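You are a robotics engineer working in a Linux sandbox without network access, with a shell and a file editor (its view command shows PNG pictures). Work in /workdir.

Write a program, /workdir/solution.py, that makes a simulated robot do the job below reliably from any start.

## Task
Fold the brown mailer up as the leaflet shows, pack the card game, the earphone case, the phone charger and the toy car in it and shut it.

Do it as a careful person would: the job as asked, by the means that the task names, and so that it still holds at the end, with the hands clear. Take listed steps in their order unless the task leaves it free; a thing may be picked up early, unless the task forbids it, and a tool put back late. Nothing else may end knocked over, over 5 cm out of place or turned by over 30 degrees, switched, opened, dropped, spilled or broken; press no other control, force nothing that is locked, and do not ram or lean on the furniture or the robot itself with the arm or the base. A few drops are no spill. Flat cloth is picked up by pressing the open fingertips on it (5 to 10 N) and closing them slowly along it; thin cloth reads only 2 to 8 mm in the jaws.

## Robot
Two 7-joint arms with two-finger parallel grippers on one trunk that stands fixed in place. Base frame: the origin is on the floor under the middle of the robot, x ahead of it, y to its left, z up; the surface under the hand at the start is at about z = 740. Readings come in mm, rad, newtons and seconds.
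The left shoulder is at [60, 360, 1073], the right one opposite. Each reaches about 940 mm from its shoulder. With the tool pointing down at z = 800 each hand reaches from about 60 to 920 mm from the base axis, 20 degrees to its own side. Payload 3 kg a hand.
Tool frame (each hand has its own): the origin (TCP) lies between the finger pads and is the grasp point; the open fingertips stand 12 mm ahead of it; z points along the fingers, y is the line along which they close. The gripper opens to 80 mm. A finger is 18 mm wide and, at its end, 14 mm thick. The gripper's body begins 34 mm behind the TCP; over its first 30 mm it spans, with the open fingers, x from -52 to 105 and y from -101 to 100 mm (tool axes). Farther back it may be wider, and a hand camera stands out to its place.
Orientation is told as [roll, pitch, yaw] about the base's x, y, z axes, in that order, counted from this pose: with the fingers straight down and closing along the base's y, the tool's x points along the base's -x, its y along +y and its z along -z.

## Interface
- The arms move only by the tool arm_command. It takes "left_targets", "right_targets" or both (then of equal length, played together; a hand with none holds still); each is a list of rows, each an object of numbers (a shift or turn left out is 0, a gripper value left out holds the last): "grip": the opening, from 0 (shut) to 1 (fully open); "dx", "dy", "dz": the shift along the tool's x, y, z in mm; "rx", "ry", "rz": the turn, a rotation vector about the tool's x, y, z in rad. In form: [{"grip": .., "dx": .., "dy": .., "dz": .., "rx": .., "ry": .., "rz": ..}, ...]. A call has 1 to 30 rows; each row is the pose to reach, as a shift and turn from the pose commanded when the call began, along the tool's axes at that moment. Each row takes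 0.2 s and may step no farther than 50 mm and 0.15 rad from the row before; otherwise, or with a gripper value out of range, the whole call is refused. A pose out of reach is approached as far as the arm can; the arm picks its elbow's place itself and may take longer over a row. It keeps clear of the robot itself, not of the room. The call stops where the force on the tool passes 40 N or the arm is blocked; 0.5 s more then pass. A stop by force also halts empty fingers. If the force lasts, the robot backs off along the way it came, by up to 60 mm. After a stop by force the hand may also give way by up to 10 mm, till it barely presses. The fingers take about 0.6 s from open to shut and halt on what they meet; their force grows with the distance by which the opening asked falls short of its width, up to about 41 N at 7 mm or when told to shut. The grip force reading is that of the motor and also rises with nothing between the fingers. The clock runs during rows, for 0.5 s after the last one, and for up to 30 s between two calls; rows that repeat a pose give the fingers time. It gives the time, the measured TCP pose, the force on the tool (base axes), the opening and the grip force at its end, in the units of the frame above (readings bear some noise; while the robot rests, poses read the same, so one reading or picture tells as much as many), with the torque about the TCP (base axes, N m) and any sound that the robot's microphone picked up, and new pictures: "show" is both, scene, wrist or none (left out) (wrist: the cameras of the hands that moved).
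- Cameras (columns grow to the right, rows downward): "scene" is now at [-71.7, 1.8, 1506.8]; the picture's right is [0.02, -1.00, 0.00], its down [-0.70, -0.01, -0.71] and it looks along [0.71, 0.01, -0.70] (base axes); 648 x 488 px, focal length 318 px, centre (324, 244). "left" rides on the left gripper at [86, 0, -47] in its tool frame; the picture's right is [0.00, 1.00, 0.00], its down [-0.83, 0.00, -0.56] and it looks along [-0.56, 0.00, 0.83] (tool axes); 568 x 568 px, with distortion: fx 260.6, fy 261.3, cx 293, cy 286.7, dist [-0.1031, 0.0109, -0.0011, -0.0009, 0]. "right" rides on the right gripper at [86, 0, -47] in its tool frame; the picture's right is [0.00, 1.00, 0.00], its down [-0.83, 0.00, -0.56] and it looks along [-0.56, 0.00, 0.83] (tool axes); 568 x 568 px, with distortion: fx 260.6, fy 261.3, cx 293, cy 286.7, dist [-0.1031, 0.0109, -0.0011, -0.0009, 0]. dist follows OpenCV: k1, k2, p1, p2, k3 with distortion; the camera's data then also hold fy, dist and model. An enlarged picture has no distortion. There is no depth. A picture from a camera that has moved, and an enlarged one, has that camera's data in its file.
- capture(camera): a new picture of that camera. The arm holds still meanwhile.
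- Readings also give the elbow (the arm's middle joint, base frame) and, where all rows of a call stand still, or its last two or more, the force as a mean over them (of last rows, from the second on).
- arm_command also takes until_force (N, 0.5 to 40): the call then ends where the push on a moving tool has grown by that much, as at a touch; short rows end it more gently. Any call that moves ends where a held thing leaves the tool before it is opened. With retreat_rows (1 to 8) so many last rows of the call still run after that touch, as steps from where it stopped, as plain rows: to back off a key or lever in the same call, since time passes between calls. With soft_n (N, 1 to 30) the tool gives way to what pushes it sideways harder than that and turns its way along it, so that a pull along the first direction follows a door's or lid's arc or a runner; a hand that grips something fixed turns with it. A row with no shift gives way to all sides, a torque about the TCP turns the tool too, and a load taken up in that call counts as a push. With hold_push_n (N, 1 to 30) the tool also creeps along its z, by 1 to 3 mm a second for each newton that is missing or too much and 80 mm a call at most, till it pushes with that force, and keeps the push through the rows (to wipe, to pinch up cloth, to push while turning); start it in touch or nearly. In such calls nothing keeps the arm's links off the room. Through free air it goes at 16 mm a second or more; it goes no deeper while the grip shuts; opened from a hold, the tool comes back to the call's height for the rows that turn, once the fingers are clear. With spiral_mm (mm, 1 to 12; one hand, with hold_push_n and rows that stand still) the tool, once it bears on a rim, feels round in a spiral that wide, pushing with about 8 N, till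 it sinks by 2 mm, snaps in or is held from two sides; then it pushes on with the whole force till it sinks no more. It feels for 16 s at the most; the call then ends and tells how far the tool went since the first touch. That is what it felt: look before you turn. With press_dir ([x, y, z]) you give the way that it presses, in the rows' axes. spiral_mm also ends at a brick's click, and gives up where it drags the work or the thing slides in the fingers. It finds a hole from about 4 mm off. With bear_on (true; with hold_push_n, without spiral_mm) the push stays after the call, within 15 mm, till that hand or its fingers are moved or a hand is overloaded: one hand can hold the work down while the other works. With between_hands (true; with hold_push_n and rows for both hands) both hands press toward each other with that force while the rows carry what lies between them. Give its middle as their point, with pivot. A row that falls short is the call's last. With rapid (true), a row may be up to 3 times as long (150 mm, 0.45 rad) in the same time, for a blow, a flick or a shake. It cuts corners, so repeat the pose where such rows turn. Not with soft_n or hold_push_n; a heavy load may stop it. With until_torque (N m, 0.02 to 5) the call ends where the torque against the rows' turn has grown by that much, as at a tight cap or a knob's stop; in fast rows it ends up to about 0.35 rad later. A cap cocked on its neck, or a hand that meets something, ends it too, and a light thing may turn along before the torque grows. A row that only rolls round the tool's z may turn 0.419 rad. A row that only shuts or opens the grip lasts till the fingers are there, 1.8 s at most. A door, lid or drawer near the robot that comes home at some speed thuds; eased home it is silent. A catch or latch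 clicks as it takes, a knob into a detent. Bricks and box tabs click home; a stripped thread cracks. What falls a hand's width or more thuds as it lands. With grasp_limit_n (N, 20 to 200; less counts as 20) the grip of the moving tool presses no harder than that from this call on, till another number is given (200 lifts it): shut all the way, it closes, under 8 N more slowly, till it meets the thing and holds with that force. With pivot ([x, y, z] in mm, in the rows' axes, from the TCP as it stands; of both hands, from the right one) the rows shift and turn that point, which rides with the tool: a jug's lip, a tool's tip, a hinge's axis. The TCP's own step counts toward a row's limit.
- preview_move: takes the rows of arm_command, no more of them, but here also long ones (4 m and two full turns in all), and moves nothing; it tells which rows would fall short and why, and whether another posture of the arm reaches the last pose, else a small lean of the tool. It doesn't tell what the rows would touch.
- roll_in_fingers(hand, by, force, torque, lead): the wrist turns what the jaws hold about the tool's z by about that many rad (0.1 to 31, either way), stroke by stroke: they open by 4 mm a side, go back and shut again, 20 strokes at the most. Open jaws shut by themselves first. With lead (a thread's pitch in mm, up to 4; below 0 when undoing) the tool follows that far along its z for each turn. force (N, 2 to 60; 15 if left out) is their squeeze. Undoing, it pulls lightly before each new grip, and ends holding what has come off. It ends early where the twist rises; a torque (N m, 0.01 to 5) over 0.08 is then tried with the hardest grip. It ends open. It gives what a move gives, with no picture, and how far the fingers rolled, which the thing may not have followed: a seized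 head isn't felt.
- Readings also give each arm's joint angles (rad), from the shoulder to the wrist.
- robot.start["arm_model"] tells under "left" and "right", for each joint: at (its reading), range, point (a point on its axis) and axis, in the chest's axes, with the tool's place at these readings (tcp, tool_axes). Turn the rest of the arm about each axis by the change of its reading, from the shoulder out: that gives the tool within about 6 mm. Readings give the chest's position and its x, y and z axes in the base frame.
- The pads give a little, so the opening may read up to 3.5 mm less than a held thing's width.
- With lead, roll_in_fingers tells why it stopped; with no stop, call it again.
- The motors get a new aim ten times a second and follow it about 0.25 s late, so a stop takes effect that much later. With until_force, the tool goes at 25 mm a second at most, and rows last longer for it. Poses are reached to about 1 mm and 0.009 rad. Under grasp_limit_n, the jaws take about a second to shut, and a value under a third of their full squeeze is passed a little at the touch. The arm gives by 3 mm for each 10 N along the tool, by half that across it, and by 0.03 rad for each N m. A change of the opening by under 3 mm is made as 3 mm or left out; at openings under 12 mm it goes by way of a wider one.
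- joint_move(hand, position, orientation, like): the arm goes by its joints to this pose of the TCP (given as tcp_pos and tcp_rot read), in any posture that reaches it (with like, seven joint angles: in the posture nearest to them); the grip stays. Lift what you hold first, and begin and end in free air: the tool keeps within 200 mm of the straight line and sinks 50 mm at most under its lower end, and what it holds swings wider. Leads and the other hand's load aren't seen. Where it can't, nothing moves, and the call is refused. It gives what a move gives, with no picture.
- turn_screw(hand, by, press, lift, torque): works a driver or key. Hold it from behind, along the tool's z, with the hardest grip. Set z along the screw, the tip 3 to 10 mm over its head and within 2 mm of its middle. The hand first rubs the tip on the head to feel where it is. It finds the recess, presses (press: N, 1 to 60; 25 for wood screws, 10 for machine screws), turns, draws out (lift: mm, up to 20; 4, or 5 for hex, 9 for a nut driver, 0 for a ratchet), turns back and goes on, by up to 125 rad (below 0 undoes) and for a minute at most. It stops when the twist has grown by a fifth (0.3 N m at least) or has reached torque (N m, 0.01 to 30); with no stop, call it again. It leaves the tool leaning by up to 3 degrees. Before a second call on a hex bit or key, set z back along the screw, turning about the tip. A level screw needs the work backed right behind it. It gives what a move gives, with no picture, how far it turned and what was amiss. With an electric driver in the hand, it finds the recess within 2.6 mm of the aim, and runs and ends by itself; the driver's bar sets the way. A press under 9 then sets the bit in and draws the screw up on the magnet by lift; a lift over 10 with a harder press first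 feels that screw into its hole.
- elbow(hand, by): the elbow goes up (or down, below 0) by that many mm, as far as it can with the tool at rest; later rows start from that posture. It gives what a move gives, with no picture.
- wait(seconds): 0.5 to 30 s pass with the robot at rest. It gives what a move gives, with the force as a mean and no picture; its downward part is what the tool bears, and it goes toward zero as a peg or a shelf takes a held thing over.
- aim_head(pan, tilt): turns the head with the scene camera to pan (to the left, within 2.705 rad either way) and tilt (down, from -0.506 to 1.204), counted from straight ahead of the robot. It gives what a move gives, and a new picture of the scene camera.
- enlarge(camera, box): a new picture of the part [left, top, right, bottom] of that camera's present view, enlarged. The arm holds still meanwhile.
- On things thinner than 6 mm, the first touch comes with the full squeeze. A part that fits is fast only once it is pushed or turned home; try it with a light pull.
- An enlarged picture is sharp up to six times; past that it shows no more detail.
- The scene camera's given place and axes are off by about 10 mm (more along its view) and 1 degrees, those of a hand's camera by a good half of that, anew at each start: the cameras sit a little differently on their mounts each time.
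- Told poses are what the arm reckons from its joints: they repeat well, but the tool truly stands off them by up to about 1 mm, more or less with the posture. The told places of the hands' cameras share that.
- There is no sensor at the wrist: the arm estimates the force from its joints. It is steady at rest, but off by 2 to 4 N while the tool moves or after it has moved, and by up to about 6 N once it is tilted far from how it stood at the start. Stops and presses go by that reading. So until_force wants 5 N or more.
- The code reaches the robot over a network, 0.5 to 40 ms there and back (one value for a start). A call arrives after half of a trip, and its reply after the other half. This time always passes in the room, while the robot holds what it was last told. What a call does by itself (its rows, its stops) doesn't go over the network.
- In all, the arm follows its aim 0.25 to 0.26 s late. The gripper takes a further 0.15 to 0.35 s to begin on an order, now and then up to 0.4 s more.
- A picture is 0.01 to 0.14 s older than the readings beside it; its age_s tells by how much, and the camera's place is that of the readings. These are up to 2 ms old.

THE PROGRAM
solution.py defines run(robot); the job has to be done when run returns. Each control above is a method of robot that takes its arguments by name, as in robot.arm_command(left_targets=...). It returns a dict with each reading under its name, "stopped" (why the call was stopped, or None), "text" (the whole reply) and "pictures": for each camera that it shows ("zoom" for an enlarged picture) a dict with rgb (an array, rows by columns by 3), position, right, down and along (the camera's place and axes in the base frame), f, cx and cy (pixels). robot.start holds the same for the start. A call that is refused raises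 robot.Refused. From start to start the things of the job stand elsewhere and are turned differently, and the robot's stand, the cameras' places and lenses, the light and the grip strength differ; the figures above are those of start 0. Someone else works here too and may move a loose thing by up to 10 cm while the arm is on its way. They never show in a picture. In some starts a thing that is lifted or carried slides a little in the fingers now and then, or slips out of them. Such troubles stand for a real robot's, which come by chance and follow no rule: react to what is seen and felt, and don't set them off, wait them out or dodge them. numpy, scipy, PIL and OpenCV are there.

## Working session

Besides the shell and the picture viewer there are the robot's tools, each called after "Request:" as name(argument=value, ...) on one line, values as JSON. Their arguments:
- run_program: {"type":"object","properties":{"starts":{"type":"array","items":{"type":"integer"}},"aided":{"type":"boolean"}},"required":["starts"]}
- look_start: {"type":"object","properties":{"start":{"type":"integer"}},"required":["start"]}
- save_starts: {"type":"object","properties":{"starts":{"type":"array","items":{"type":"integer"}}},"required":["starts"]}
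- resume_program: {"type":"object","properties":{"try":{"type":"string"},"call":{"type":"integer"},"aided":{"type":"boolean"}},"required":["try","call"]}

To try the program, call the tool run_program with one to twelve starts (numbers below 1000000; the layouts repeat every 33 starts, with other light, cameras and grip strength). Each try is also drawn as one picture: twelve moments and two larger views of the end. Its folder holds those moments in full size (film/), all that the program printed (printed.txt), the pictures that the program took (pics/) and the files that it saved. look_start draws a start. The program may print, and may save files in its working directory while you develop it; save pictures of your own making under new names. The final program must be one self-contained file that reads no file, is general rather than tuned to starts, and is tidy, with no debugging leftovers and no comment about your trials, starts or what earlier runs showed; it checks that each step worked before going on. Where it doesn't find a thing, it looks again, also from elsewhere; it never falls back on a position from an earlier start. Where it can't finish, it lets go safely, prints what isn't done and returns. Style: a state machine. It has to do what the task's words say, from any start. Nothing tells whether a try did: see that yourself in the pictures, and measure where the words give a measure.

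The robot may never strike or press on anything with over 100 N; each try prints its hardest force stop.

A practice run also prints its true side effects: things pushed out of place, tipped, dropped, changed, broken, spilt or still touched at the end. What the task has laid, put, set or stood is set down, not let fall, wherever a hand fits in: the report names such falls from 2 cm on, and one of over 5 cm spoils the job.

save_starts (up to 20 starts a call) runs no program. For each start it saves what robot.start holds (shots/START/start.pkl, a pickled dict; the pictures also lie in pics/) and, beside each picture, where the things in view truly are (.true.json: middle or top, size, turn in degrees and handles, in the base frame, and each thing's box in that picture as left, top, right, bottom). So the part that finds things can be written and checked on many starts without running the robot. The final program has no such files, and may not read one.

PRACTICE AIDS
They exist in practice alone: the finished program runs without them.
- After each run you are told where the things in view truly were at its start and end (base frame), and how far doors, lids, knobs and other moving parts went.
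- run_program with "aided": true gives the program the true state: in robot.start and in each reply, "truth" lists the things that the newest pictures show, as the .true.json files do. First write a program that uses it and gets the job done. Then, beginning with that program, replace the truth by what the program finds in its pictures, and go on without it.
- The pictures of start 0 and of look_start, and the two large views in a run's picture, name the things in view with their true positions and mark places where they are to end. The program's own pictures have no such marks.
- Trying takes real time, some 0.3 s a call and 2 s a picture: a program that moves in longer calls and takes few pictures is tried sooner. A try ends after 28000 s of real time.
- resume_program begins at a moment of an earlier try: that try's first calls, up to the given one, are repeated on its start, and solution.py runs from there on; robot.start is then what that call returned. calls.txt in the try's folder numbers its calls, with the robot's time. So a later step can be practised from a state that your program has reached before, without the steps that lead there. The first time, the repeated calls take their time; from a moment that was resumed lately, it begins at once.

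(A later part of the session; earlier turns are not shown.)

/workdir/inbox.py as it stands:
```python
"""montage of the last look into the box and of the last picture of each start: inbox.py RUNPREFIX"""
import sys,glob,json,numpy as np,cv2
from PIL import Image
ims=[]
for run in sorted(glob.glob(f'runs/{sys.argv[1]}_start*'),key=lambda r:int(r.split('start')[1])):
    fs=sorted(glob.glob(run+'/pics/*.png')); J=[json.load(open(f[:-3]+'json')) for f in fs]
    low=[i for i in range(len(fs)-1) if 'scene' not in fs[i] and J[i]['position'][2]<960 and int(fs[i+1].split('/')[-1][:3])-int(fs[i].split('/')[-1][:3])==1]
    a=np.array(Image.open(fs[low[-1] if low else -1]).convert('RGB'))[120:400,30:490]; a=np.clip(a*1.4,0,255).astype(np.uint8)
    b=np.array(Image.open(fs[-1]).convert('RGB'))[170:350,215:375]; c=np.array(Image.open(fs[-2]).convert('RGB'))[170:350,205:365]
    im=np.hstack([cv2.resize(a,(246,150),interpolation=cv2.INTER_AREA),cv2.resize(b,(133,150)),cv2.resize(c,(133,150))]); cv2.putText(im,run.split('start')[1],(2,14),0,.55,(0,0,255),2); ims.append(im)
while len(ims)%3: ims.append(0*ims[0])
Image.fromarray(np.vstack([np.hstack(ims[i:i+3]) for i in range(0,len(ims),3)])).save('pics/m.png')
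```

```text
truly, at the start (base frame, mm): brown mailer middle [589.0, 316.0, 741.0], turned -41.0 degrees; card game middle [684.0, -102.0, 753.0], turned -52.0 degrees; brown mailer inside top [591.0, 319.0, 743.0], turned -41.0 degrees; earphone case middle [627.0, -45.0, 755.0], turned 39.0 degrees; phone charger middle [555.0, -109.0, 755.0], turned 33.0 degrees; toy car middle [609.0, -172.0, 754.0], turned 49.0 degrees; brown mailer left front ear middle [447.0, 327.0, 741.0], turned to -0.0 degrees (shut 90.0, open 0.0); lost property tray middle [618.0, -109.0, 748.0], turned -47.0 degrees; brown mailer front wall middle [533.0, 251.0, 741.0], turned to 0.0 degrees (shut 90.0, open 0.0); brown mailer left outer wall middle [496.0, 396.0, 741.0], turned to -0.0 degrees (shut 90.0, open 0.0); brown mailer left wall top middle [471.0, 417.0, 741.0], turned to -0.0 degrees (shut 90.0, open 0.0); brown mailer left inner wall middle [447.0, 438.0, 741.0], turned to 0.0 degrees (shut 90.0, open 0.0); brown mailer left back ear middle [556.0, 455.0, 741.0], turned to 0.0 degrees (shut 90.0, open 0.0); brown mailer back wall middle [644.0, 381.0, 741.0], turned to -0.0 degrees (shut 90.0, open 0.0); brown mailer right front ear middle [621.0, 177.0, 741.0], turned to -0.0 degrees (shut 90.0, open 0.0); brown mailer right outer wall middle [682.0, 236.0, 741.0], turned to -0.0 degrees (shut 90.0, open 0.0)
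truly, at the end (base frame, mm): brown mailer left wall top middle [563.0, 235.0, 800.0], turned to 84.7 degrees (shut 90.0, open 0.0); brown mailer right wall top middle [552.0, 54.0, 800.0], turned to 82.5 degrees (shut 90.0, open 0.0); brown mailer left lid wing middle [562.0, 221.0, 776.0], turned to 103.2 degrees (shut 90.0, open 0.0); brown mailer left outer wall middle [563.0, 238.0, 771.0], turned to 89.5 degrees (shut 90.0, open 0.0); brown mailer left inner wall middle [562.0, 231.0, 772.0], turned to 94.5 degrees (shut 90.0, open 0.0); brown mailer right lid wing middle [553.0, 67.0, 776.0], turned to 101.0 degrees (shut 90.0, open 0.0); brown mailer right outer wall middle [552.0, 51.0, 771.0], turned to 89.6 degrees (shut 90.0, open 0.0); brown mailer right inner wall middle [552.0, 58.0, 772.0], turned to 96.8 degrees (shut 90.0, open 0.0); brown mailer lid middle [558.0, 144.0, 797.0], turned to 91.4 degrees (shut 90.0, open 0.0); brown mailer front wall middle [501.0, 148.0, 770.0], turned to 89.3 degrees (shut 90.0, open 0.0); brown mailer back wall middle [613.0, 141.0, 771.0], turned to 91.1 degrees (shut 90.0, open 0.0); lost property tray middle [618.0, -109.0, 748.0], turned -47.0 degrees
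truly, parts that move: brown mailer left front ear turns from 90 (shut) to 0 (open) degrees: -0 at the start, -16.4 to 172 on the way, 89.5 at the end; brown mailer front wall turns from 90 (shut) to 0 (open) degrees: 0 at the start, 0 to 142.2 on the way, 89.3 at the end; brown mailer left outer wall turns from 90 (shut) to 0 (open) degrees: -0 at the start, -1.6 to 89.9 on the way, 89.5 at the end; brown mailer left wall top turns from 90 (shut) to 0 (open) degrees: -0 at the start, -0 to 86.6 on the way, 84.7 at the end; brown mailer left inner wall turns from 90 (shut) to 0 (open) degrees: 0 at the start, 0 to 106.7 on the way, 94.5 at the end; brown mailer left back ear turns from 90 (shut) to 0 (open) degrees: 0 at the start, -39.3 to 172 on the way, 89.5 at the end; brown mailer back wall turns from 90 (shut) to 0 (open) degrees: -0 at the start, -0 to 150.9 on the way, 91.1 at the end; brown mailer right front ear turns from 90 (shut) to 0 (open) degrees: -0 at the start, -16.4 to 172 on the way, 89.5 at the end
The mailer is folded, packed and shut.

start 128: the program ran to its end; ended at 448 s after 226 calls; force stops 0; side effects: none; picture: runs/052_start128/film.png
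truly, at the start (base frame, mm): brown mailer middle [606.0, 42.0, 741.0], turned -17.0 degrees; card game middle [519.0, -250.0, 753.0], turned 89.0 degrees; brown mailer inside top [607.0, 46.0, 743.0], turned -17.0 degrees; earphone case middle [527.0, -330.0, 755.0], turned 180.0 degrees; phone charger middle [623.0, -327.0, 755.0], turned 174.0 degrees; toy car middle [621.0, -244.0, 754.0], turned -170.0 degrees; lost property tray middle [574.0, -287.0, 748.0], turned 94.0 degrees; brown mailer back wall middle [632.0, 124.0, 741.0], turned to -0.0 degrees (shut 90.0, open 0.0); brown mailer left back ear middle [522.0, 157.0, 741.0], turned to 0.0 degrees (shut 90.0, open 0.0); brown mailer left outer wall middle [489.0, 79.0, 741.0], turned to -0.0 degrees (shut 90.0, open 0.0); brown mailer left wall top middle [458.0, 88.0, 741.0], turned to -0.0 degrees (shut 90.0, open 0.0); brown mailer lid middle [657.0, 204.0, 741.0], turned to -0.0 degrees (shut 90.0, open 0.0); brown mailer left lid wing middle [558.0, 236.0, 741.0], turned to 0.0 degrees (shut 90.0, open 0.0); brown mailer front wall middle [581.0, -39.0, 741.0], turned to 0.0 degrees (shut 90.0, open 0.0); brown mailer left front ear middle [471.0, -4.0, 741.0], turned to -0.0 degrees (shut 90.0, open 0.0); brown mailer left inner wall middle [428.0, 98.0, 741.0], turned to -0.0 degrees (shut 90.0, open 0.0)
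truly, at the end (base frame, mm): brown mailer right wall top middle [566.0, 6.0, 800.0], turned to 82.0 degrees (shut 90.0, open 0.0); brown mailer left wall top middle [568.0, 186.0, 800.0], turned to 84.7 degrees (shut 90.0, open 0.0); brown mailer right lid wing middle [567.0, 18.0, 776.0], turned to 101.2 degrees (shut 90.0, open 0.0); brown mailer left lid wing middle [569.0, 173.0, 776.0], turned to 103.2 degrees (shut 90.0, open 0.0); brown mailer right outer wall middle [566.0, 3.0, 771.0], turned to 89.6 degrees (shut 90.0, open 0.0); brown mailer right inner wall middle [566.0, 10.0, 772.0], turned to 97.2 degrees (shut 90.0, open 0.0); brown mailer left outer wall middle [568.0, 190.0, 771.0], turned to 89.5 degrees (shut 90.0, open 0.0); brown mailer left inner wall middle [568.0, 182.0, 772.0], turned to 94.6 degrees (shut 90.0, open 0.0); brown mailer lid middle [568.0, 96.0, 797.0], turned to 91.4 degrees (shut 90.0, open 0.0); brown mailer back wall middle [623.0, 95.0, 771.0], turned to 91.0 degrees (shut 90.0, open 0.0); brown mailer front wall middle [510.0, 97.0, 770.0], turned to 89.3 degrees (shut 90.0, open 0.0); lost property tray middle [574.0, -287.0, 748.0], turned 94.0 degrees
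truly, parts that move: brown mailer back wall turns from 90 (shut) to 0 (open) degrees: -0 at the start, -0 to 151.8 on the way, 91 at the end; brown mailer left back ear turns from 90 (shut) to 0 (open) degrees: 0 at the start, -42.6 to 165.7 on the way, 89.5 at the end; brown mailer left outer wall turns from 90 (shut) to 0 (open) degrees: -0 at the start, -0.8 to 89.9 on the way, 89.5 at the end; brown mailer left wall top turns from 90 (shut) to 0 (open) degrees: -0 at the start, -0 to 86 on the way, 84.7 at the end; brown mailer lid turns from 90 (shut) to 0 (open) degrees: -0 at the start, -20.2 to 91.4 on the way, 91.4 at the end; brown mailer left lid wing turns from 90 (shut) to 0 (open) degrees: 0 at the start, 0 to 172 on the way, 103.2 at the end; brown mailer front wall turns from 90 (shut) to 0 (open) degrees: 0 at the start, 0 to 142.1 on the way, 89.3 at the end; brown mailer left front ear turns from 90 (shut) to 0 (open) degrees: -0 at the start, -16 to 172 on the way, 89.5 at the end
Trouble with packing the four things: the toy car is not between the fingers
The mailer is folded, packed and shut.

start 135: the program ran to its end; ended at 533 s after 252 calls; force stops 1, the hardest at 40 N; side effects: none; picture: runs/052_start135/film.png
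truly, at the start (base frame, mm): brown mailer middle [608.0, 56.0, 741.0], turned 3.0 degrees; card game middle [704.0, -373.0, 753.0], turned -151.0 degrees; brown mailer inside top [608.0, 60.0, 743.0], turned 3.0 degrees; earphone case middle [769.0, -326.0, 755.0], turned -60.0 degrees; phone charger middle [717.0, -245.0, 755.0], turned -66.0 degrees; toy car middle [646.0, -289.0, 754.0], turned -50.0 degrees; brown mailer right back ear middle [718.0, 147.0, 741.0], turned to 0.0 degrees (shut 90.0, open 0.0); brown mailer back wall middle [603.0, 142.0, 741.0], turned to -0.0 degrees (shut 90.0, open 0.0); brown mailer right outer wall middle [730.0, 63.0, 741.0], turned to -0.0 degrees (shut 90.0, open 0.0); brown mailer right wall top middle [763.0, 65.0, 741.0], turned to 0.0 degrees (shut 90.0, open 0.0); brown mailer right lid wing middle [701.0, 232.0, 741.0], turned to 0.0 degrees (shut 90.0, open 0.0); brown mailer lid middle [598.0, 225.0, 741.0], turned to -0.0 degrees (shut 90.0, open 0.0); brown mailer right inner wall middle [794.0, 67.0, 741.0], turned to 0.0 degrees (shut 90.0, open 0.0); brown mailer right front ear middle [728.0, -21.0, 741.0], turned to -0.0 degrees (shut 90.0, open 0.0); brown mailer front wall middle [613.0, -29.0, 741.0], turned to 0.0 degrees (shut 90.0, open 0.0); brown mailer left back ear middle [488.0, 133.0, 741.0], turned to 0.0 degrees (shut 90.0, open 0.0)
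truly, at the end (base frame, mm): brown mailer right wall top middle [561.0, 48.0, 800.0], turned to 87.3 degrees (shut 90.0, open 0.0); brown mailer left wall top middle [551.0, 228.0, 800.0], turned to 82.1 degrees (shut 90.0, open 0.0); brown mailer right lid wing middle [560.0, 60.0, 776.0], turned to 101.1 degrees (shut 90.0, open 0.0); brown mailer right outer wall middle [561.0, 45.0, 771.0], turned to 89.5 degrees (shut 90.0, open 0.0); brown mailer left lid wing middle [552.0, 215.0, 776.0], turned to 103.2 degrees (shut 90.0, open 0.0); brown mailer left outer wall middle [551.0, 232.0, 771.0], turned to 89.6 degrees (shut 90.0, open 0.0); brown mailer right inner wall middle [560.0, 52.0, 771.0], turned to 92.0 degrees (shut 90.0, open 0.0); brown mailer left inner wall middle [551.0, 225.0, 772.0], turned to 97.1 degrees (shut 90.0, open 0.0); brown mailer lid middle [556.0, 138.0, 797.0], turned to 91.3 degrees (shut 90.0, open 0.0); brown mailer front wall middle [499.0, 135.0, 770.0], turned to 89.3 degrees (shut 90.0, open 0.0); brown mailer back wall middle [612.0, 141.0, 771.0], turned to 91.1 degrees (shut 90.0, open 0.0); lost property tray middle [708.0, -307.0, 748.0], turned -146.0 degrees; toy boat middle [750.0, 600.0, 757.0], turned -20.0 degrees
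truly, parts that move: brown mailer right back ear turns from 90 (shut) to 0 (open) degrees: 0 at the start, -35.1 to 172 on the way, 89.5 at the end; brown mailer back wall turns from 90 (shut) to 0 (open) degrees: -0 at the start, -0 to 149.9 on the way, 91.1 at the end; brown mailer right outer wall turns from 90 (shut) to 0 (open) degrees: -0 at the start, -0 to 90 on the way, 89.5 at the end; brown mailer right wall top turns from 90 (shut) to 0 (open) degrees: 0 at the start, 0 to 87.3 on the way, 87.3 at the end; brown mailer right lid wing turns from 90 (shut) to 0 (open) degrees: 0 at the start, -0.5 to 172 on the way, 101.1 at the end; brown mailer lid turns from 90 (shut) to 0 (open) degrees: -0 at the start, -28.4 to 91.3 on the way, 91.3 at the end; brown mailer right inner wall turns from 90 (shut) to 0 (open) degrees: 0 at the start, 0 to 109 on the way, 92 at the end; brown mailer right front ear turns from 90 (shut) to 0 (open) degrees: -0 at the start, -14.7 to 172 on the way, 89.5 at the end
Trouble with folding the back wall: the back wall does not stay up
Trouble with packing the four things: the phone charger is not between the fingers
The mailer is folded, packed and shut.
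```

```bash
cd /workdir && cp solution.py solution_052.py && rm -rf src_052 && cp -r src src_052 && python inbox.py 052
```

```text
(no output)
```

View /workdir/pics/m.png

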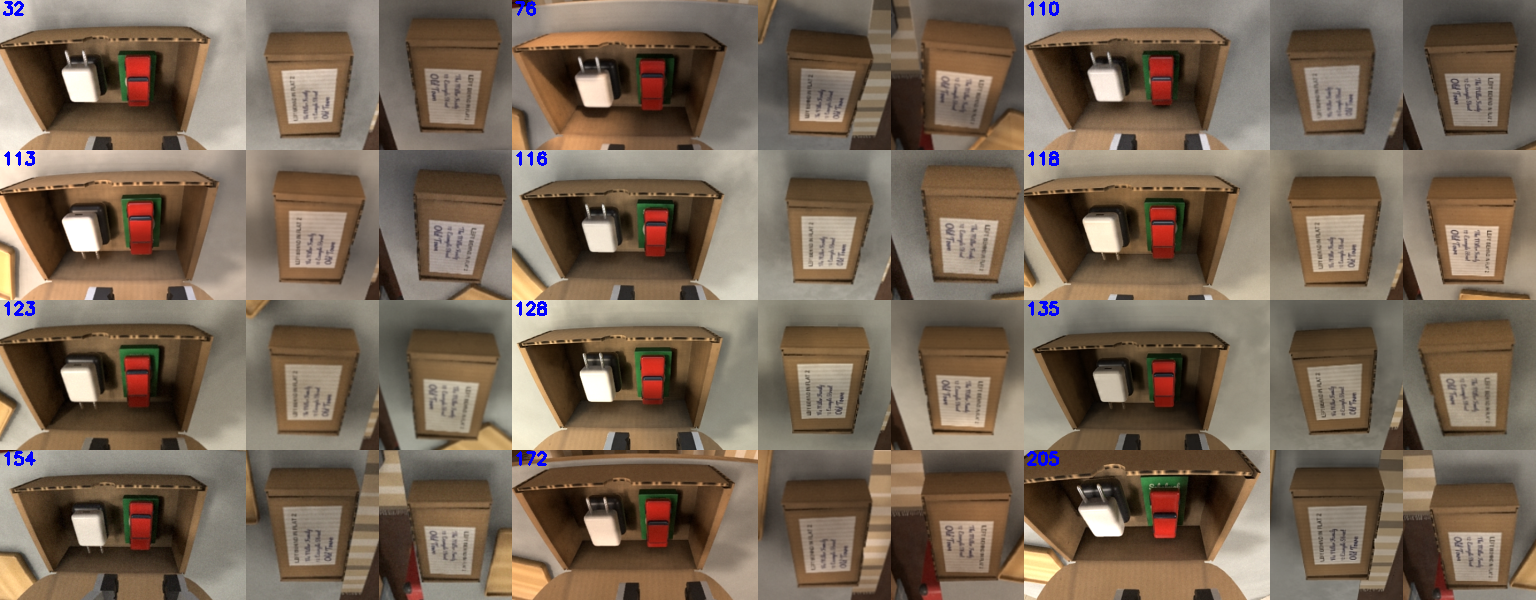

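View /workdir/runs/052_start76/film.png

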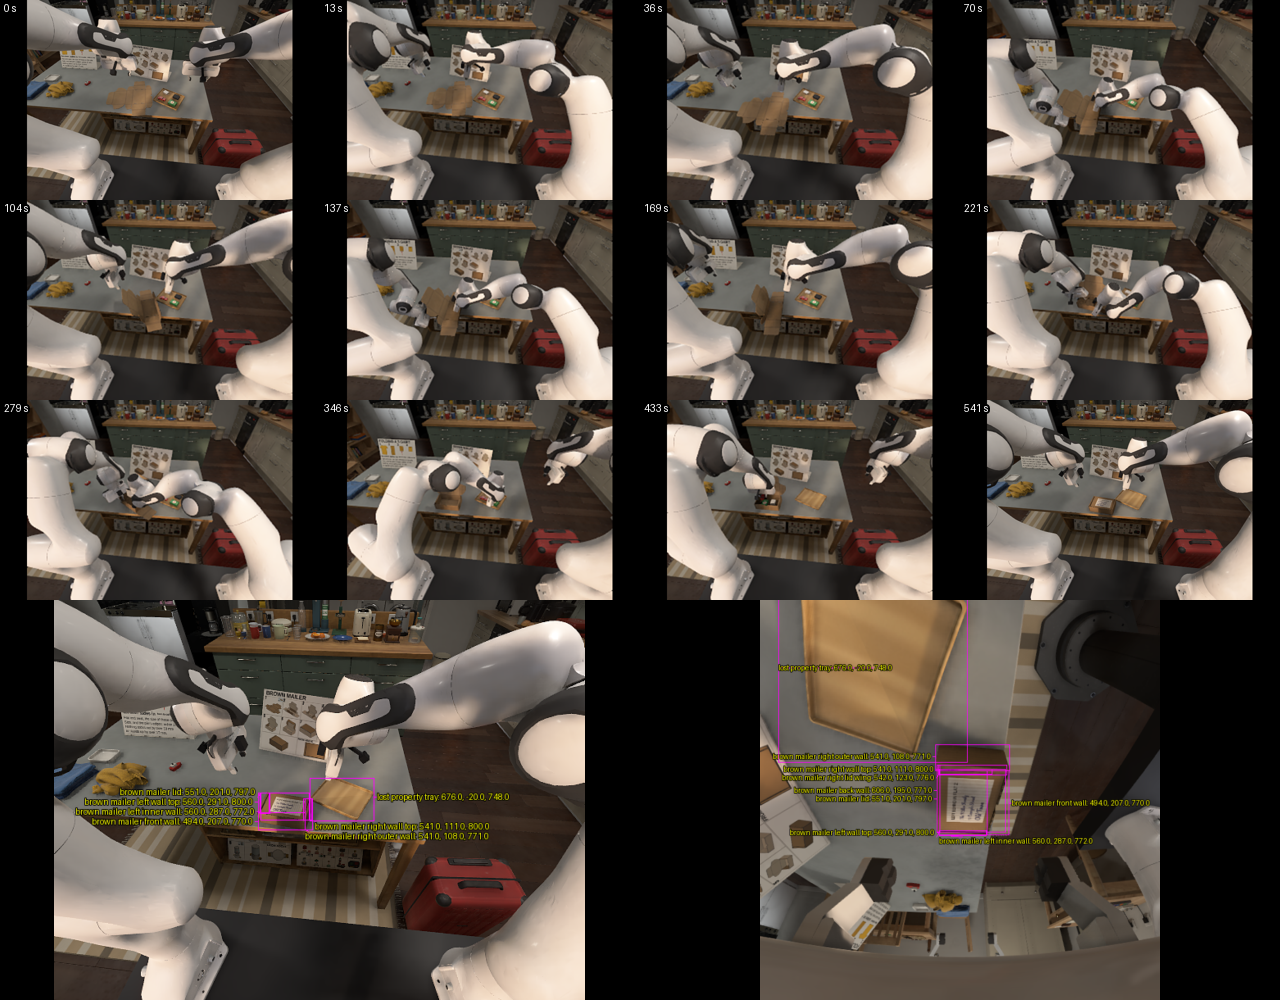

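View /workdir/runs/052_start116/film.png

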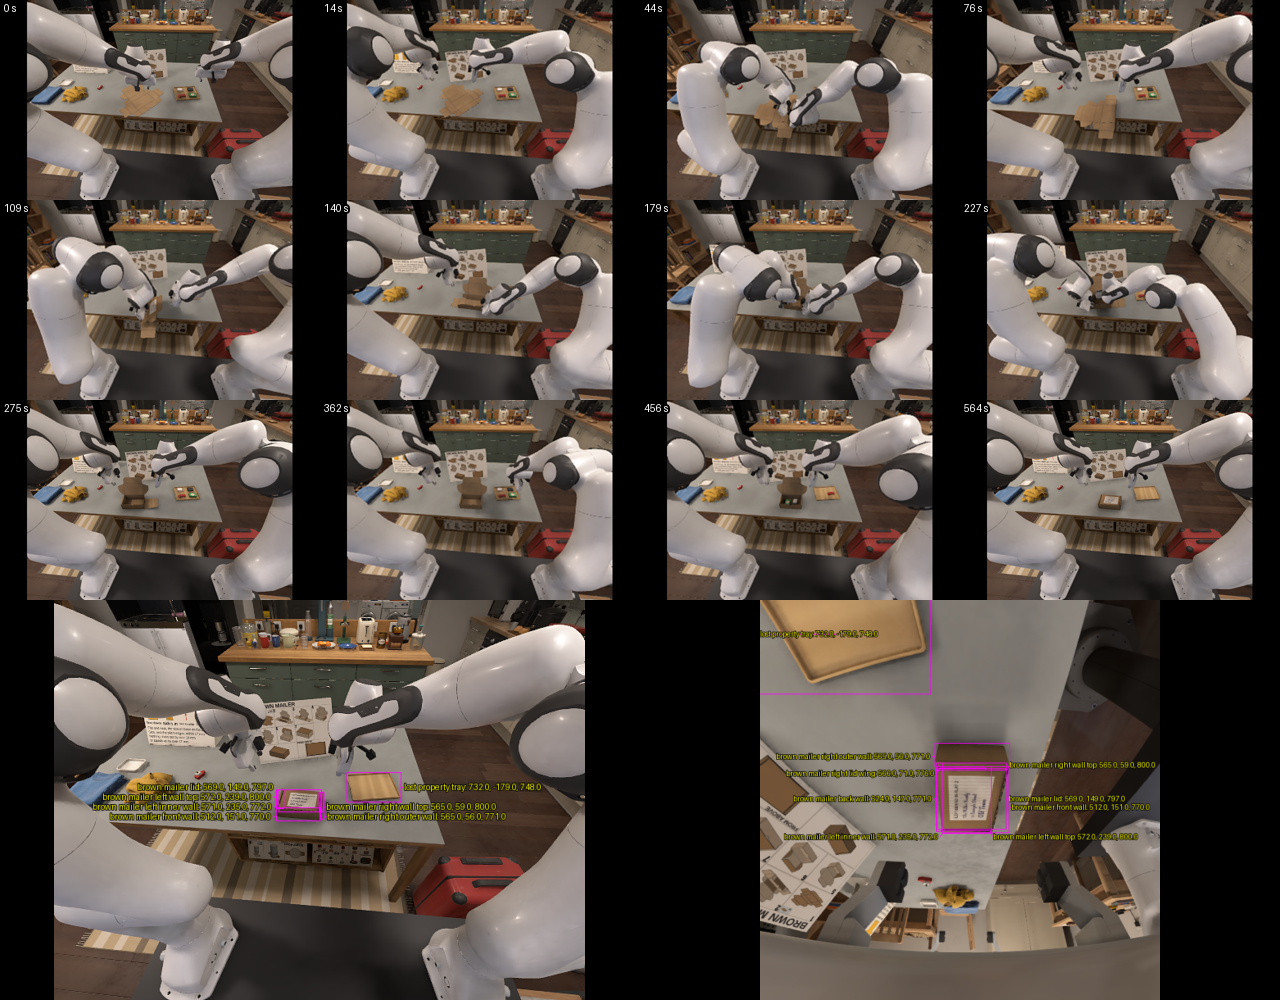

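```bash
cd /workdir && ls runs/052_start76 && head -c 1500 runs/052_start76/calls.txt; grep -n -i "stop" runs/052_start{32,76,110,135}/calls.txt | head
```

```text
calls.txt
film
film.png
pics
printed.txt
solution.py
1 0.0 s capture
2 2.4 s arm_command
3 2.4 s capture
4 2.4 s capture
5 5.8 s arm_command
6 5.8 s capture
7 5.8 s capture
8 6.2 s capture
9 10.0 s arm_command
10 10.0 s capture
11 13.4 s arm_command
12 14.3 s arm_command
13 14.3 s capture
14 14.3 s capture
15 16.1 s arm_command
16 19.1 s arm_command
17 23.0 s arm_command
18 24.3 s arm_command
19 26.4 s arm_command
20 27.3 s arm_command
21 27.3 s capture
22 27.3 s capture
23 30.3 s arm_command
24 33.2 s arm_command
25 34.7 s arm_command
26 36.2 s arm_command
27 37.1 s arm_command
28 37.1 s capture
29 37.1 s capture
30 41.1 s arm_command
31 42.7 s arm_command
32 47.4 s arm_command
33 53.9 s wait
34 56.0 s arm_command
35 57.8 s arm_command
36 59.5 s arm_command
37 60.4 s arm_command
38 60.4 s capture
39 60.5 s capture
40 64.5 s arm_command
41 70.0 s arm_command
42 71.7 s arm_command
43 74.2 s arm_command
44 77.9 s arm_command
45 81.0 s arm_command
46 91.5 s wait
47 94.6 s arm_command
48 97.1 s arm_command
49 98.0 s arm_command
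50 98.0 s capture
51 98.0 s capture
52 101.0 s arm_command
53 102.1 s arm_command
54 103.8 s arm_command
55 104.7 s arm_command
56 104.7 s capture
57 104.8 s capture
58 107.1 s arm_command
59 110.8 s arm_command
60 114.7 s arm_command
61 119.4 s arm_command
62 120.1 s arm_command
63 122.2 s arm_command
64 126.3 s arm_command
65 127.2 s arm_command
66 127.2 s capture
67 127.2 s capture
68 131.4 s arm_command
69 136.9 s arm_command
70 138.7 s arm_command
71 141.2 s arm_command
72 145.4 s arm_command
73 148.5 s
```

```bash
cd /workdir && cat rp.py | head -60; sed -n 300,620p src/f_job.py
```

```text
"""replays a final-build run from its pictures with ideal arms: rp.py RUN [last state]"""
import sys,glob,json,pickle,numpy as np
from lk import S,pic
from scipy.spatial.transform import Rotation as R
np.set_printoptions(precision=1,suppress=True,linewidth=200)
class Stop(BaseException): pass
class Fake:
    class Refused(Exception): pass
    def __init__(s,run):
        s.fs=[f for f in sorted(glob.glob(f'runs/{run}/pics/*.png')) if '/000_' not in f]
        s.p={};s.A={};s.g={}
        for h in('left','right'):
            j=json.load(open(f'runs/{run}/pics/000_{h}.json')); s.A[h]=np.diag([-1.,1,-1]); s.p[h]=np.array(j['position'])-s.A[h]@[86,0,-47]; s.g[h]=80
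        s.start=s.read()
    def read(s):
        d=dict(text='heard: click, click',stopped=None)
        for h in s.p: d.update({h+'_tcp_pos':s.p[h],h+'_tcp_rot':R.from_matrix(s.A[h]@np.diag([-1.,1,-1])).as_euler('xyz'),h+'_finger_gap':max(s.g[h],3),h+'_grasp_force':0,h+'_wrist_force':[0,0,0],h+'_joint angles':[0,.3,.3,2,0,1,0]})
        return d
    def wait(s,seconds): return s.read()
    def arm_command(s,**k):
        for h in s.p:
            rows=k.get(h+'_targets')
            if rows:
                r=rows[-1]; s.p[h]=s.p[h]+s.A[h]@[r['dx'],r['dy'],r['dz']]; s.A[h]=s.A[h]@R.from_rotvec([r['rx'],r['ry'],r['rz']]).as_matrix()
                for r in rows: s.g[h]=r.get('grip',s.g[h]/80)*80
        return s.read()
    def aim_head(s,**k): return s.capture('scene')
    def capture(s,camera):
        f=s.fs.pop(0)
        if camera not in f: print('out of step',f); raise Stop
        s.last=f; return dict(pictures={camera:pic(f)})
class J(S['Job']):
    def measure(s,v):
        ok=super().measure(v); print('  look',s.robot.last[-13:],ok,S['place_of'](s.mailer),{k:round(s.mailer[k]) for k in('front','back','lid') if k in s.mailer}); return ok
    def carry(s,st): print('  station',st,'tray',s.tray); super().carry(st)
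    def align(s): print('align edge',s.edge,'tray',s.tray); return super().align()
if __name__=='__main__':
    def stop(s): raise Stop
    setattr(J,sys.argv[2] if sys.argv[2:] else 'pack',stop)
    try: J(Fake(sys.argv[1])).run()
    except Stop: pass
    # ------------------------------------------------------------ folding

    def front(self):
        if self.mailer.get("front", 0) < 72:
            self.align()
            self.loose.update(both_sides("front ear", 15), front=12)
            self.expect(dict(both_sides("front ear", -14), front=84),
                        *(dict(both_sides("front ear", 0), front=angle) for angle in (82, 55, 28, 0)))
            fold_front(self.arms)
            self.look()
        if self.mailer["front"] < 68:
            raise StepFailed("the front wall does not stay up")
        return "back"

    def back(self):
        if self.mailer.get("back", 0) < 82:
            self.align()
            self.loose.update(both_sides("back ear", 15), **both_sides("wing", 5), back=10, lid=12, tuck=8)
            self.expect(dict(both_sides("back ear", -24), back=90, lid=-12),
                        *(dict(both_sides("back ear", -angle / 8), back=angle, lid=-angle / 6) for angle in (72, 50, 25, 0)))
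            fold_back(self.arms)
            self.look()
        if self.mailer["back"] < 72:
            raise StepFailed("the back wall does not stay up")
        return "left_side"

    def left_side(self):
        self.fold_side(LEFT, Grip(RIGHT, 69, 31, 36))
        return "right_side"

    def right_side(self):
        self.fold_side(RIGHT, Grip(LEFT, 57, 31, 36))
        return "pack"

    def fold_ears(self, side):
        arms = self.arms
        fold_front_ear(arms, side)
        for farther_back in (0, 15, 30):
            fold_back_ear(arms, side, self.mailer[f"{HAND[side]} back ear"] - farther_back)
            pinched = arms.gap(side) > 1.5
            if pinched:
                draw_back_wall_in(arms, side)
            leave_ear(arms, side)
            if pinched:
                return
        raise StepFailed("the back ear does not stand along the side")

    def fold_side(self, side, grip):
        arms = self.arms
        steps = (take_box, grip), (fold_front_ear, side), (fold_back_ear, side, -30), (roll_side, side), (latch_side, side)
        self.bring(Rehearsal(*steps).poses, -90 + 6 * side)
        self.hold(grip)
        self.fold_ears(side)
        arms.clicks = 0
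        roll_side(arms, side)
        for reach in (115, 119, 123):
            if arms.clicks < 2:
                latch_side(arms, side, reach)
        leave_side(arms, side)
        leave_box(arms, grip)
        if not arms.clicks:
            raise StepFailed("the tabs did not click into their slots")
        self.mailer.update(side_up(side), front=90, back=90)
        self.loose.update(front=4, back=4)
        for part in side_up(side):
            self.loose.pop(part, None)
        self.look()

    # ------------------------------------------------------------ packing and shutting

    def look_over(self, middle, reach):
        """Notes where the tray and the items that are still to be packed lie round a point, unless seen better before."""
        view, (near, *others) = self.view_over(self.packer, middle), around(middle, reach)
        tray = fit(TRAY, put_at({}, self.tray), [view], dict(x=15, y=15, yaw=6))
        if tray.share > 0.7 and not self.seen:
            self.tray = place_of(tray.state)
        for item in ITEMS[len(self.packed):]:
            found = spot(item, view, (max(near, self.edge_at(middle[1]) + 15), *others))
            if found and found.score > self.seen.get(item.name, item).score and not is_in_box(found, place_of(self.mailer)):
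                self.seen[item.name] = found

    def look_for(self, item):
        """Looks over the tray, and unless the item is surely there, beside the box and over the table round the tray."""
        box, self.seen = place_of(self.mailer), {}
        beside = onto_table([(170 * np.sign(into_frame(self.tray, box)[0]), -10)], box)[0]
        for middle, reach in ((self.tray, 140), (beside, 150), (self.tray, 240)):
            self.look_over(middle, reach)
            if self.seen.get(item.name, item).score > SURE:
                return

    def make_room(self, item):
        """Slides the item or a neighbour if the fingers have no room beside it, and tells whether it did."""
        side, box = self.packer, place_of(self.mailer)
        thing, shift = slide_for_room(item, [other for other in self.seen.values() if other.score > SURE], self.tray, box)
        if shift.any():
            thing, out = reached_for(side, thing, self.tray, box), beside_box(thing, box)
            axes = turn(z=box[2] - thing.place[2]) @ tool(90 + 90 * out, 25 * out) if out else tool(0, *thing.lean)
            self.arms.place, self.seen = thing.place, {}
            slide_item(self.arms, side, thing, axes, into_frame(shift, vec(0, 0, thing.place[2])))
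        return shift.any()

    def take(self, item):
        """Hovers over the item until a picture shows it right under the fingers, picks it up and returns it as held."""
        arms, side = self.arms, self.packer
        for attempt in range(8):
            if item.name not in self.seen:
                self.look_for(item)
            if item.name not in self.seen:
                raise StepFailed(f"the {item.name} is not to be seen")
            below = reached_for(side, self.seen.pop(item.name), self.tray, place_of(self.mailer))
            self.go({side: from_frame(on_item(below, HOVER), below.place)})
            found = spot(below, self.view(HAND[side]), around(below.place, 70))
            if not found:
                continue
            twist = wrap(2 * (found.place[2] - below.place[2])) / 2
            if np.linalg.norm(found.place[:2] - below.place[:2]) > 15 or abs(twist) > 20:
                self.seen[item.name] = found
            elif attempt > 4 or not self.make_room(found):
                arms.place, self.disturbed = vec(*found.place[:2], below.place[2] + twist), True
                pick_item(arms, side, found)
                return found
        raise StepFailed(f"the {item.name} does not stay in sight")

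    def look_into_box(self, item):
        """With the hand above the box: the item as it lies in the box's frame, or None."""
        views = [self.view(HAND[self.packer]), self.view(HAND[-self.packer])]
        self.measure(views)
        return spot(item, views[0].in_frame(place_of(self.mailer)), (-74, 74, -30, 30), light=0.6)

    def fallen_in(self, item):
        """After a mishap: the item as it lies in the box, unless it is seen better outside."""
        self.look_for(item)
        outside = self.seen.get(item.name, item).score
        if outside > SURE:
            return None
        self.seen = {}
        self.go({self.packer: from_frame(opened(in_box(item, 110 - item.floor), 60), place_of(self.mailer))}, LOOK_HEIGHT)
        found = self.look_into_box(item)
        return found if found and found.score > max(outside - 0.1, 0.5) else None

    def put_in(self, item):
        """Takes the item to the box and returns it as it is seen to lie there, or else as it was felt to be set down."""
        item = with_free_place(self.take(item), self.packed)
        box = self.arms.place = place_of(self.mailer)
        set_down = put_item(self.arms, self.packer, item)
        found = self.look_into_box(item)
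        if not found and not (set_down and self.lies_at(box)):
            raise StepFailed(f"the {item.name} is not to be seen in the box")
        return found or item._replace(place=vec(item.x, 0, 90))

    def pack(self):
        """Puts the next item in the box, unless it has already fallen in."""
        arms, item = self.arms, with_free_place(ITEMS[len(self.packed)], self.packed)
        if not self.packed and not self.disturbed:
            self.packer = LEFT if self.tray[1] > -45 else RIGHT
            behind_lid = combinations(np.linspace(-170, 170, 7), np.linspace(-100, 400, 9))
            self.bring({self.packer: [in_box(with_free_place(each, []), 20) for each in ITEMS]}, -92, behind_lid, range(-115, -30, 5))
        side = self.packer
        self.go({-side: self.lookout(LEFT, self.middle(), 240) if side == RIGHT else self.lookout(RIGHT, self.tray, 380)},
                self.clear_height())
        item = (self.disturbed and self.fallen_in(item)) or self.put_in(item)
        x, half = item.place[0], np.abs(cos_sin(item.place[2])) @ (item.length, item.width) / 2
        self.packed.append((x - half, x + half, resting_height(self.packed, x, half - 3) + item.height))
        self.disturbed = False
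        if len(self.packed) == len(ITEMS):
            arms.move({side: [arms.here(side)]}, grasp_limit_n=200)
            self.look()
            return "wings"
        following = self.seen.get(ITEMS[len(self.packed)].name)
        way = round_the_lid(into_frame(following.place if following else self.tray, arms.place), 125, 125)
        arms.move({side: way[:0:-1]}, step=48)
        return "pack"

    def slope(self):
        return 180 - self.mailer["back"] - self.mailer["lid"]

    def wing_angles(self, sides):
        return {side: self.mailer[f"{HAND[side]} wing"] for side in sides}

    def wings(self):
        """Bends both wings until they stand half way in."""
        if self.slope() < 60:
            return "press"
        steps = (fork_wings, 105), (push_wings, dict.fromkeys(HAND, 22), 105), (clamp_wings, dict.fromkeys(HAND, 55), 105)
        self.bring(Rehearsal(*steps, (fold_tuck, 105), (lower_lid,)).poses, -92)
        if max(self.wing_angles(HAND).values()) < 12:
            fork_wings(self.arms, self.slope())
            self.expect(both_sides("wing", 22))
            self.look()
        if max(self.wing_angles(HAND).values()) < 50:
            push_wings(self.arms, self.wing_angles(HAND), self.slope())
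            self.expect(both_sides("wing", 57))
            self.look()
        return "shut"

    def take_lid(self):
        """Clamps both wings on the lid. If the jaws' gap tells that one is not flat, it is bent again while the other is held."""
        arms, sides = self.arms, list(HAND)
        for tries_left in (2, 1, 0):
            clamp_wings(arms, self.wing_angles(sides), self.slope())
            sides = [side for side in sides if not 1.5 < arms.gap(side) < 14]
            self.expect({f"{name} wing": 42 if side in sides else 102 for side, name in HAND.items()})
            if not sides:
                return
            if len(sides) == 2 or not tries_left:
                leave_wings(arms, HAND, self.slope())
                raise StepFailed("a wing does not fold flat")
            leave_wings(arms, sides, self.slope())
            push_wings(arms, self.wing_angles(sides), self.slope())
            self.expect({f"{HAND[sides[0]]} wing": 57})

    def shut(self):
        self.take_lid()
        fold_tuck(self.arms, self.slope())
        self.expect(dict(lid=90, tuck=90), *(dict(lid=angle, tuck=55) for angle in (70, 45, 20, 0)))
        lower_lid(self.arms)
        self.look()
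        return "press"

    def press(self):
        """Sees to it that the lid is home."""
        if 60 < self.mailer["lid"] < 84:
            press_lid(self.arms)
            self.look()
        if self.mailer["lid"] < 84:
            raise StepFailed("the lid does not stay shut")
        return "done"


def run(robot):
    Job(robot).run()
```

```bash
cd /workdir && grep -n "def pick_item" -A32 src/*.py | cut -d- -f3- | cut -c1-150; for s in 172 116 128 135; do echo $s; ls runs/052_start$s/pics/*.png | sed 's/.*\///' | tr '\n' ' ' | rev | cut -c1-700 | rev; echo; done
```

```text
src/d_moves.py:233:def pick_item(arms, side, item):
    grip = on_item(item)
    for slack in (10, 34):
        arms.move({side: [on_item(item, 45, slack)] * 2}, step=14)
        arms.move({side: [opened(grip, None)]}, step=8, until_force=9)
        short = arms.here(side).position[2] - grip.position[2]
        if short < item.grip_depth - 2:
            break
    else:
        raise StepFailed(f"a finger came down on the {item.name} or its neighbour")
    if short > 2:
        arms.move({side: [arms.here(side, item.width + 2)] * 2})
        arms.move({side: [opened(grip, None)]}, step=8, until_force=9)
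    arms.move({side: [arms.here(side, 0)]}, grasp_limit_n=25)
    carry_item(arms, side, item, [shifted(arms.here(side), z=z) for z in (15, 35)], (8, 20))


def carry_item(arms, side, item, way, step):
    stopped = arms.gap(side) > 12 and arms.move({side: way}, step, may_stop=True)
    if arms.gap(side) <= 12:
        raise StepFailed(f"the {item.name} is not between the fingers")
    if stopped:
        arms.move({side: way[-stopped:]}, 8)


def slide_item(arms, side, item, axes, shift):
    """Presses the lowest edge of the shut fingers on the item's top and slides it, in its own frame."""
    edge = np.clip(-100 * axes[2, :2], -1, 1) * (9, 14)
    top = pose((*4 * shift / np.linalg.norm(shift), item.floor + item.height), axes, 0, (*edge, 12))
    arms.move({side: [shifted(drawn_back(top, 100), z=120), drawn_back(top, 100), drawn_back(top, 30)]}, step=(45, 40, 14))
    arms.move({side: [drawn_back(top, -3)]}, step=5, until_force=6)
    touch = arms.here(side, 0)
    arms.move({side: [touch] + [shifted(touch, *shift)] * 2}, step=4, hold_push_n=5)

src/z_dev.py:105:def pick_item(arms, side, item):
    job = _JOB[0]
    if DEV.get("drill") and item.name == "card game" and item.name not in _drilled and "earphone case" in job.seen:
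        _drilled.add(item.name); keep = arms.place; case = reached_for(side, job.seen["earphone case"], job.tray, place_of(job.mailer))
        d = into_frame(keep, case.place)[1]; log("    DRILL crowd", d); arms.place = case.place
        _slide(arms, side, case, tool(0, *case.lean), vec(0, np.sign(d) * max(abs(d) - 44.5 - 8, 1))); arms.place = keep
        arms.move({side: [on_item(item, HOVER)]})
    return _pick(arms, side, item)
def run(robot):
    job = _JOB[0] = DevJob(Spy(robot))
    if DEV["resume"]:
        job.robot.n, blob = min(DEV["resume"].items(), key=lambda kv: np.abs(np.subtract(kv[0], np.r_[robot.start["left_tcp_pos"], robot.start["right_
        for k, c in cams.items(): vars(job.cameras[k]).update(c)
        job.survey = lambda: DEV.get("as", name)
    try: job.run()
    except _Halt: print("halted")
    except Exception: log(_tb.format_exc()); print(_tb.format_exc()[-600:])
172

116

128

135
bash: rev: command not found
bash: rev: command not found
bash: rev: command not found
bash: rev: command not found
bash: rev: command not found
bash: rev: command not found
bash: rev: command not found
bash: rev: command not found
```

```bash
cd /workdir && python - <<'E'
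import glob,cv2,numpy as np
rows=[]
for s,h in ((172,'left'),(116,'right'),(128,'right'),(135,'right')):
    fs=sorted(glob.glob(f'runs/052_start{s}/pics/*_{h}.png'))
    n=5 if s!=135 else 7
    fs=fs[-n-8:-n]
    r=[]
    for f in fs:
        im=cv2.resize(cv2.imread(f)[20:440,74:494],(200,200),interpolation=cv2.INTER_AREA)
        cv2.putText(im,f'{s} {f[-13:-4]}',(2,12),0,.45,(255,0,0),1); r.append(im)
    rows.append(np.hstack(r))
cv2.imwrite('pics/m2.png',np.vstack(rows))
E
```

```text
(no output)
```

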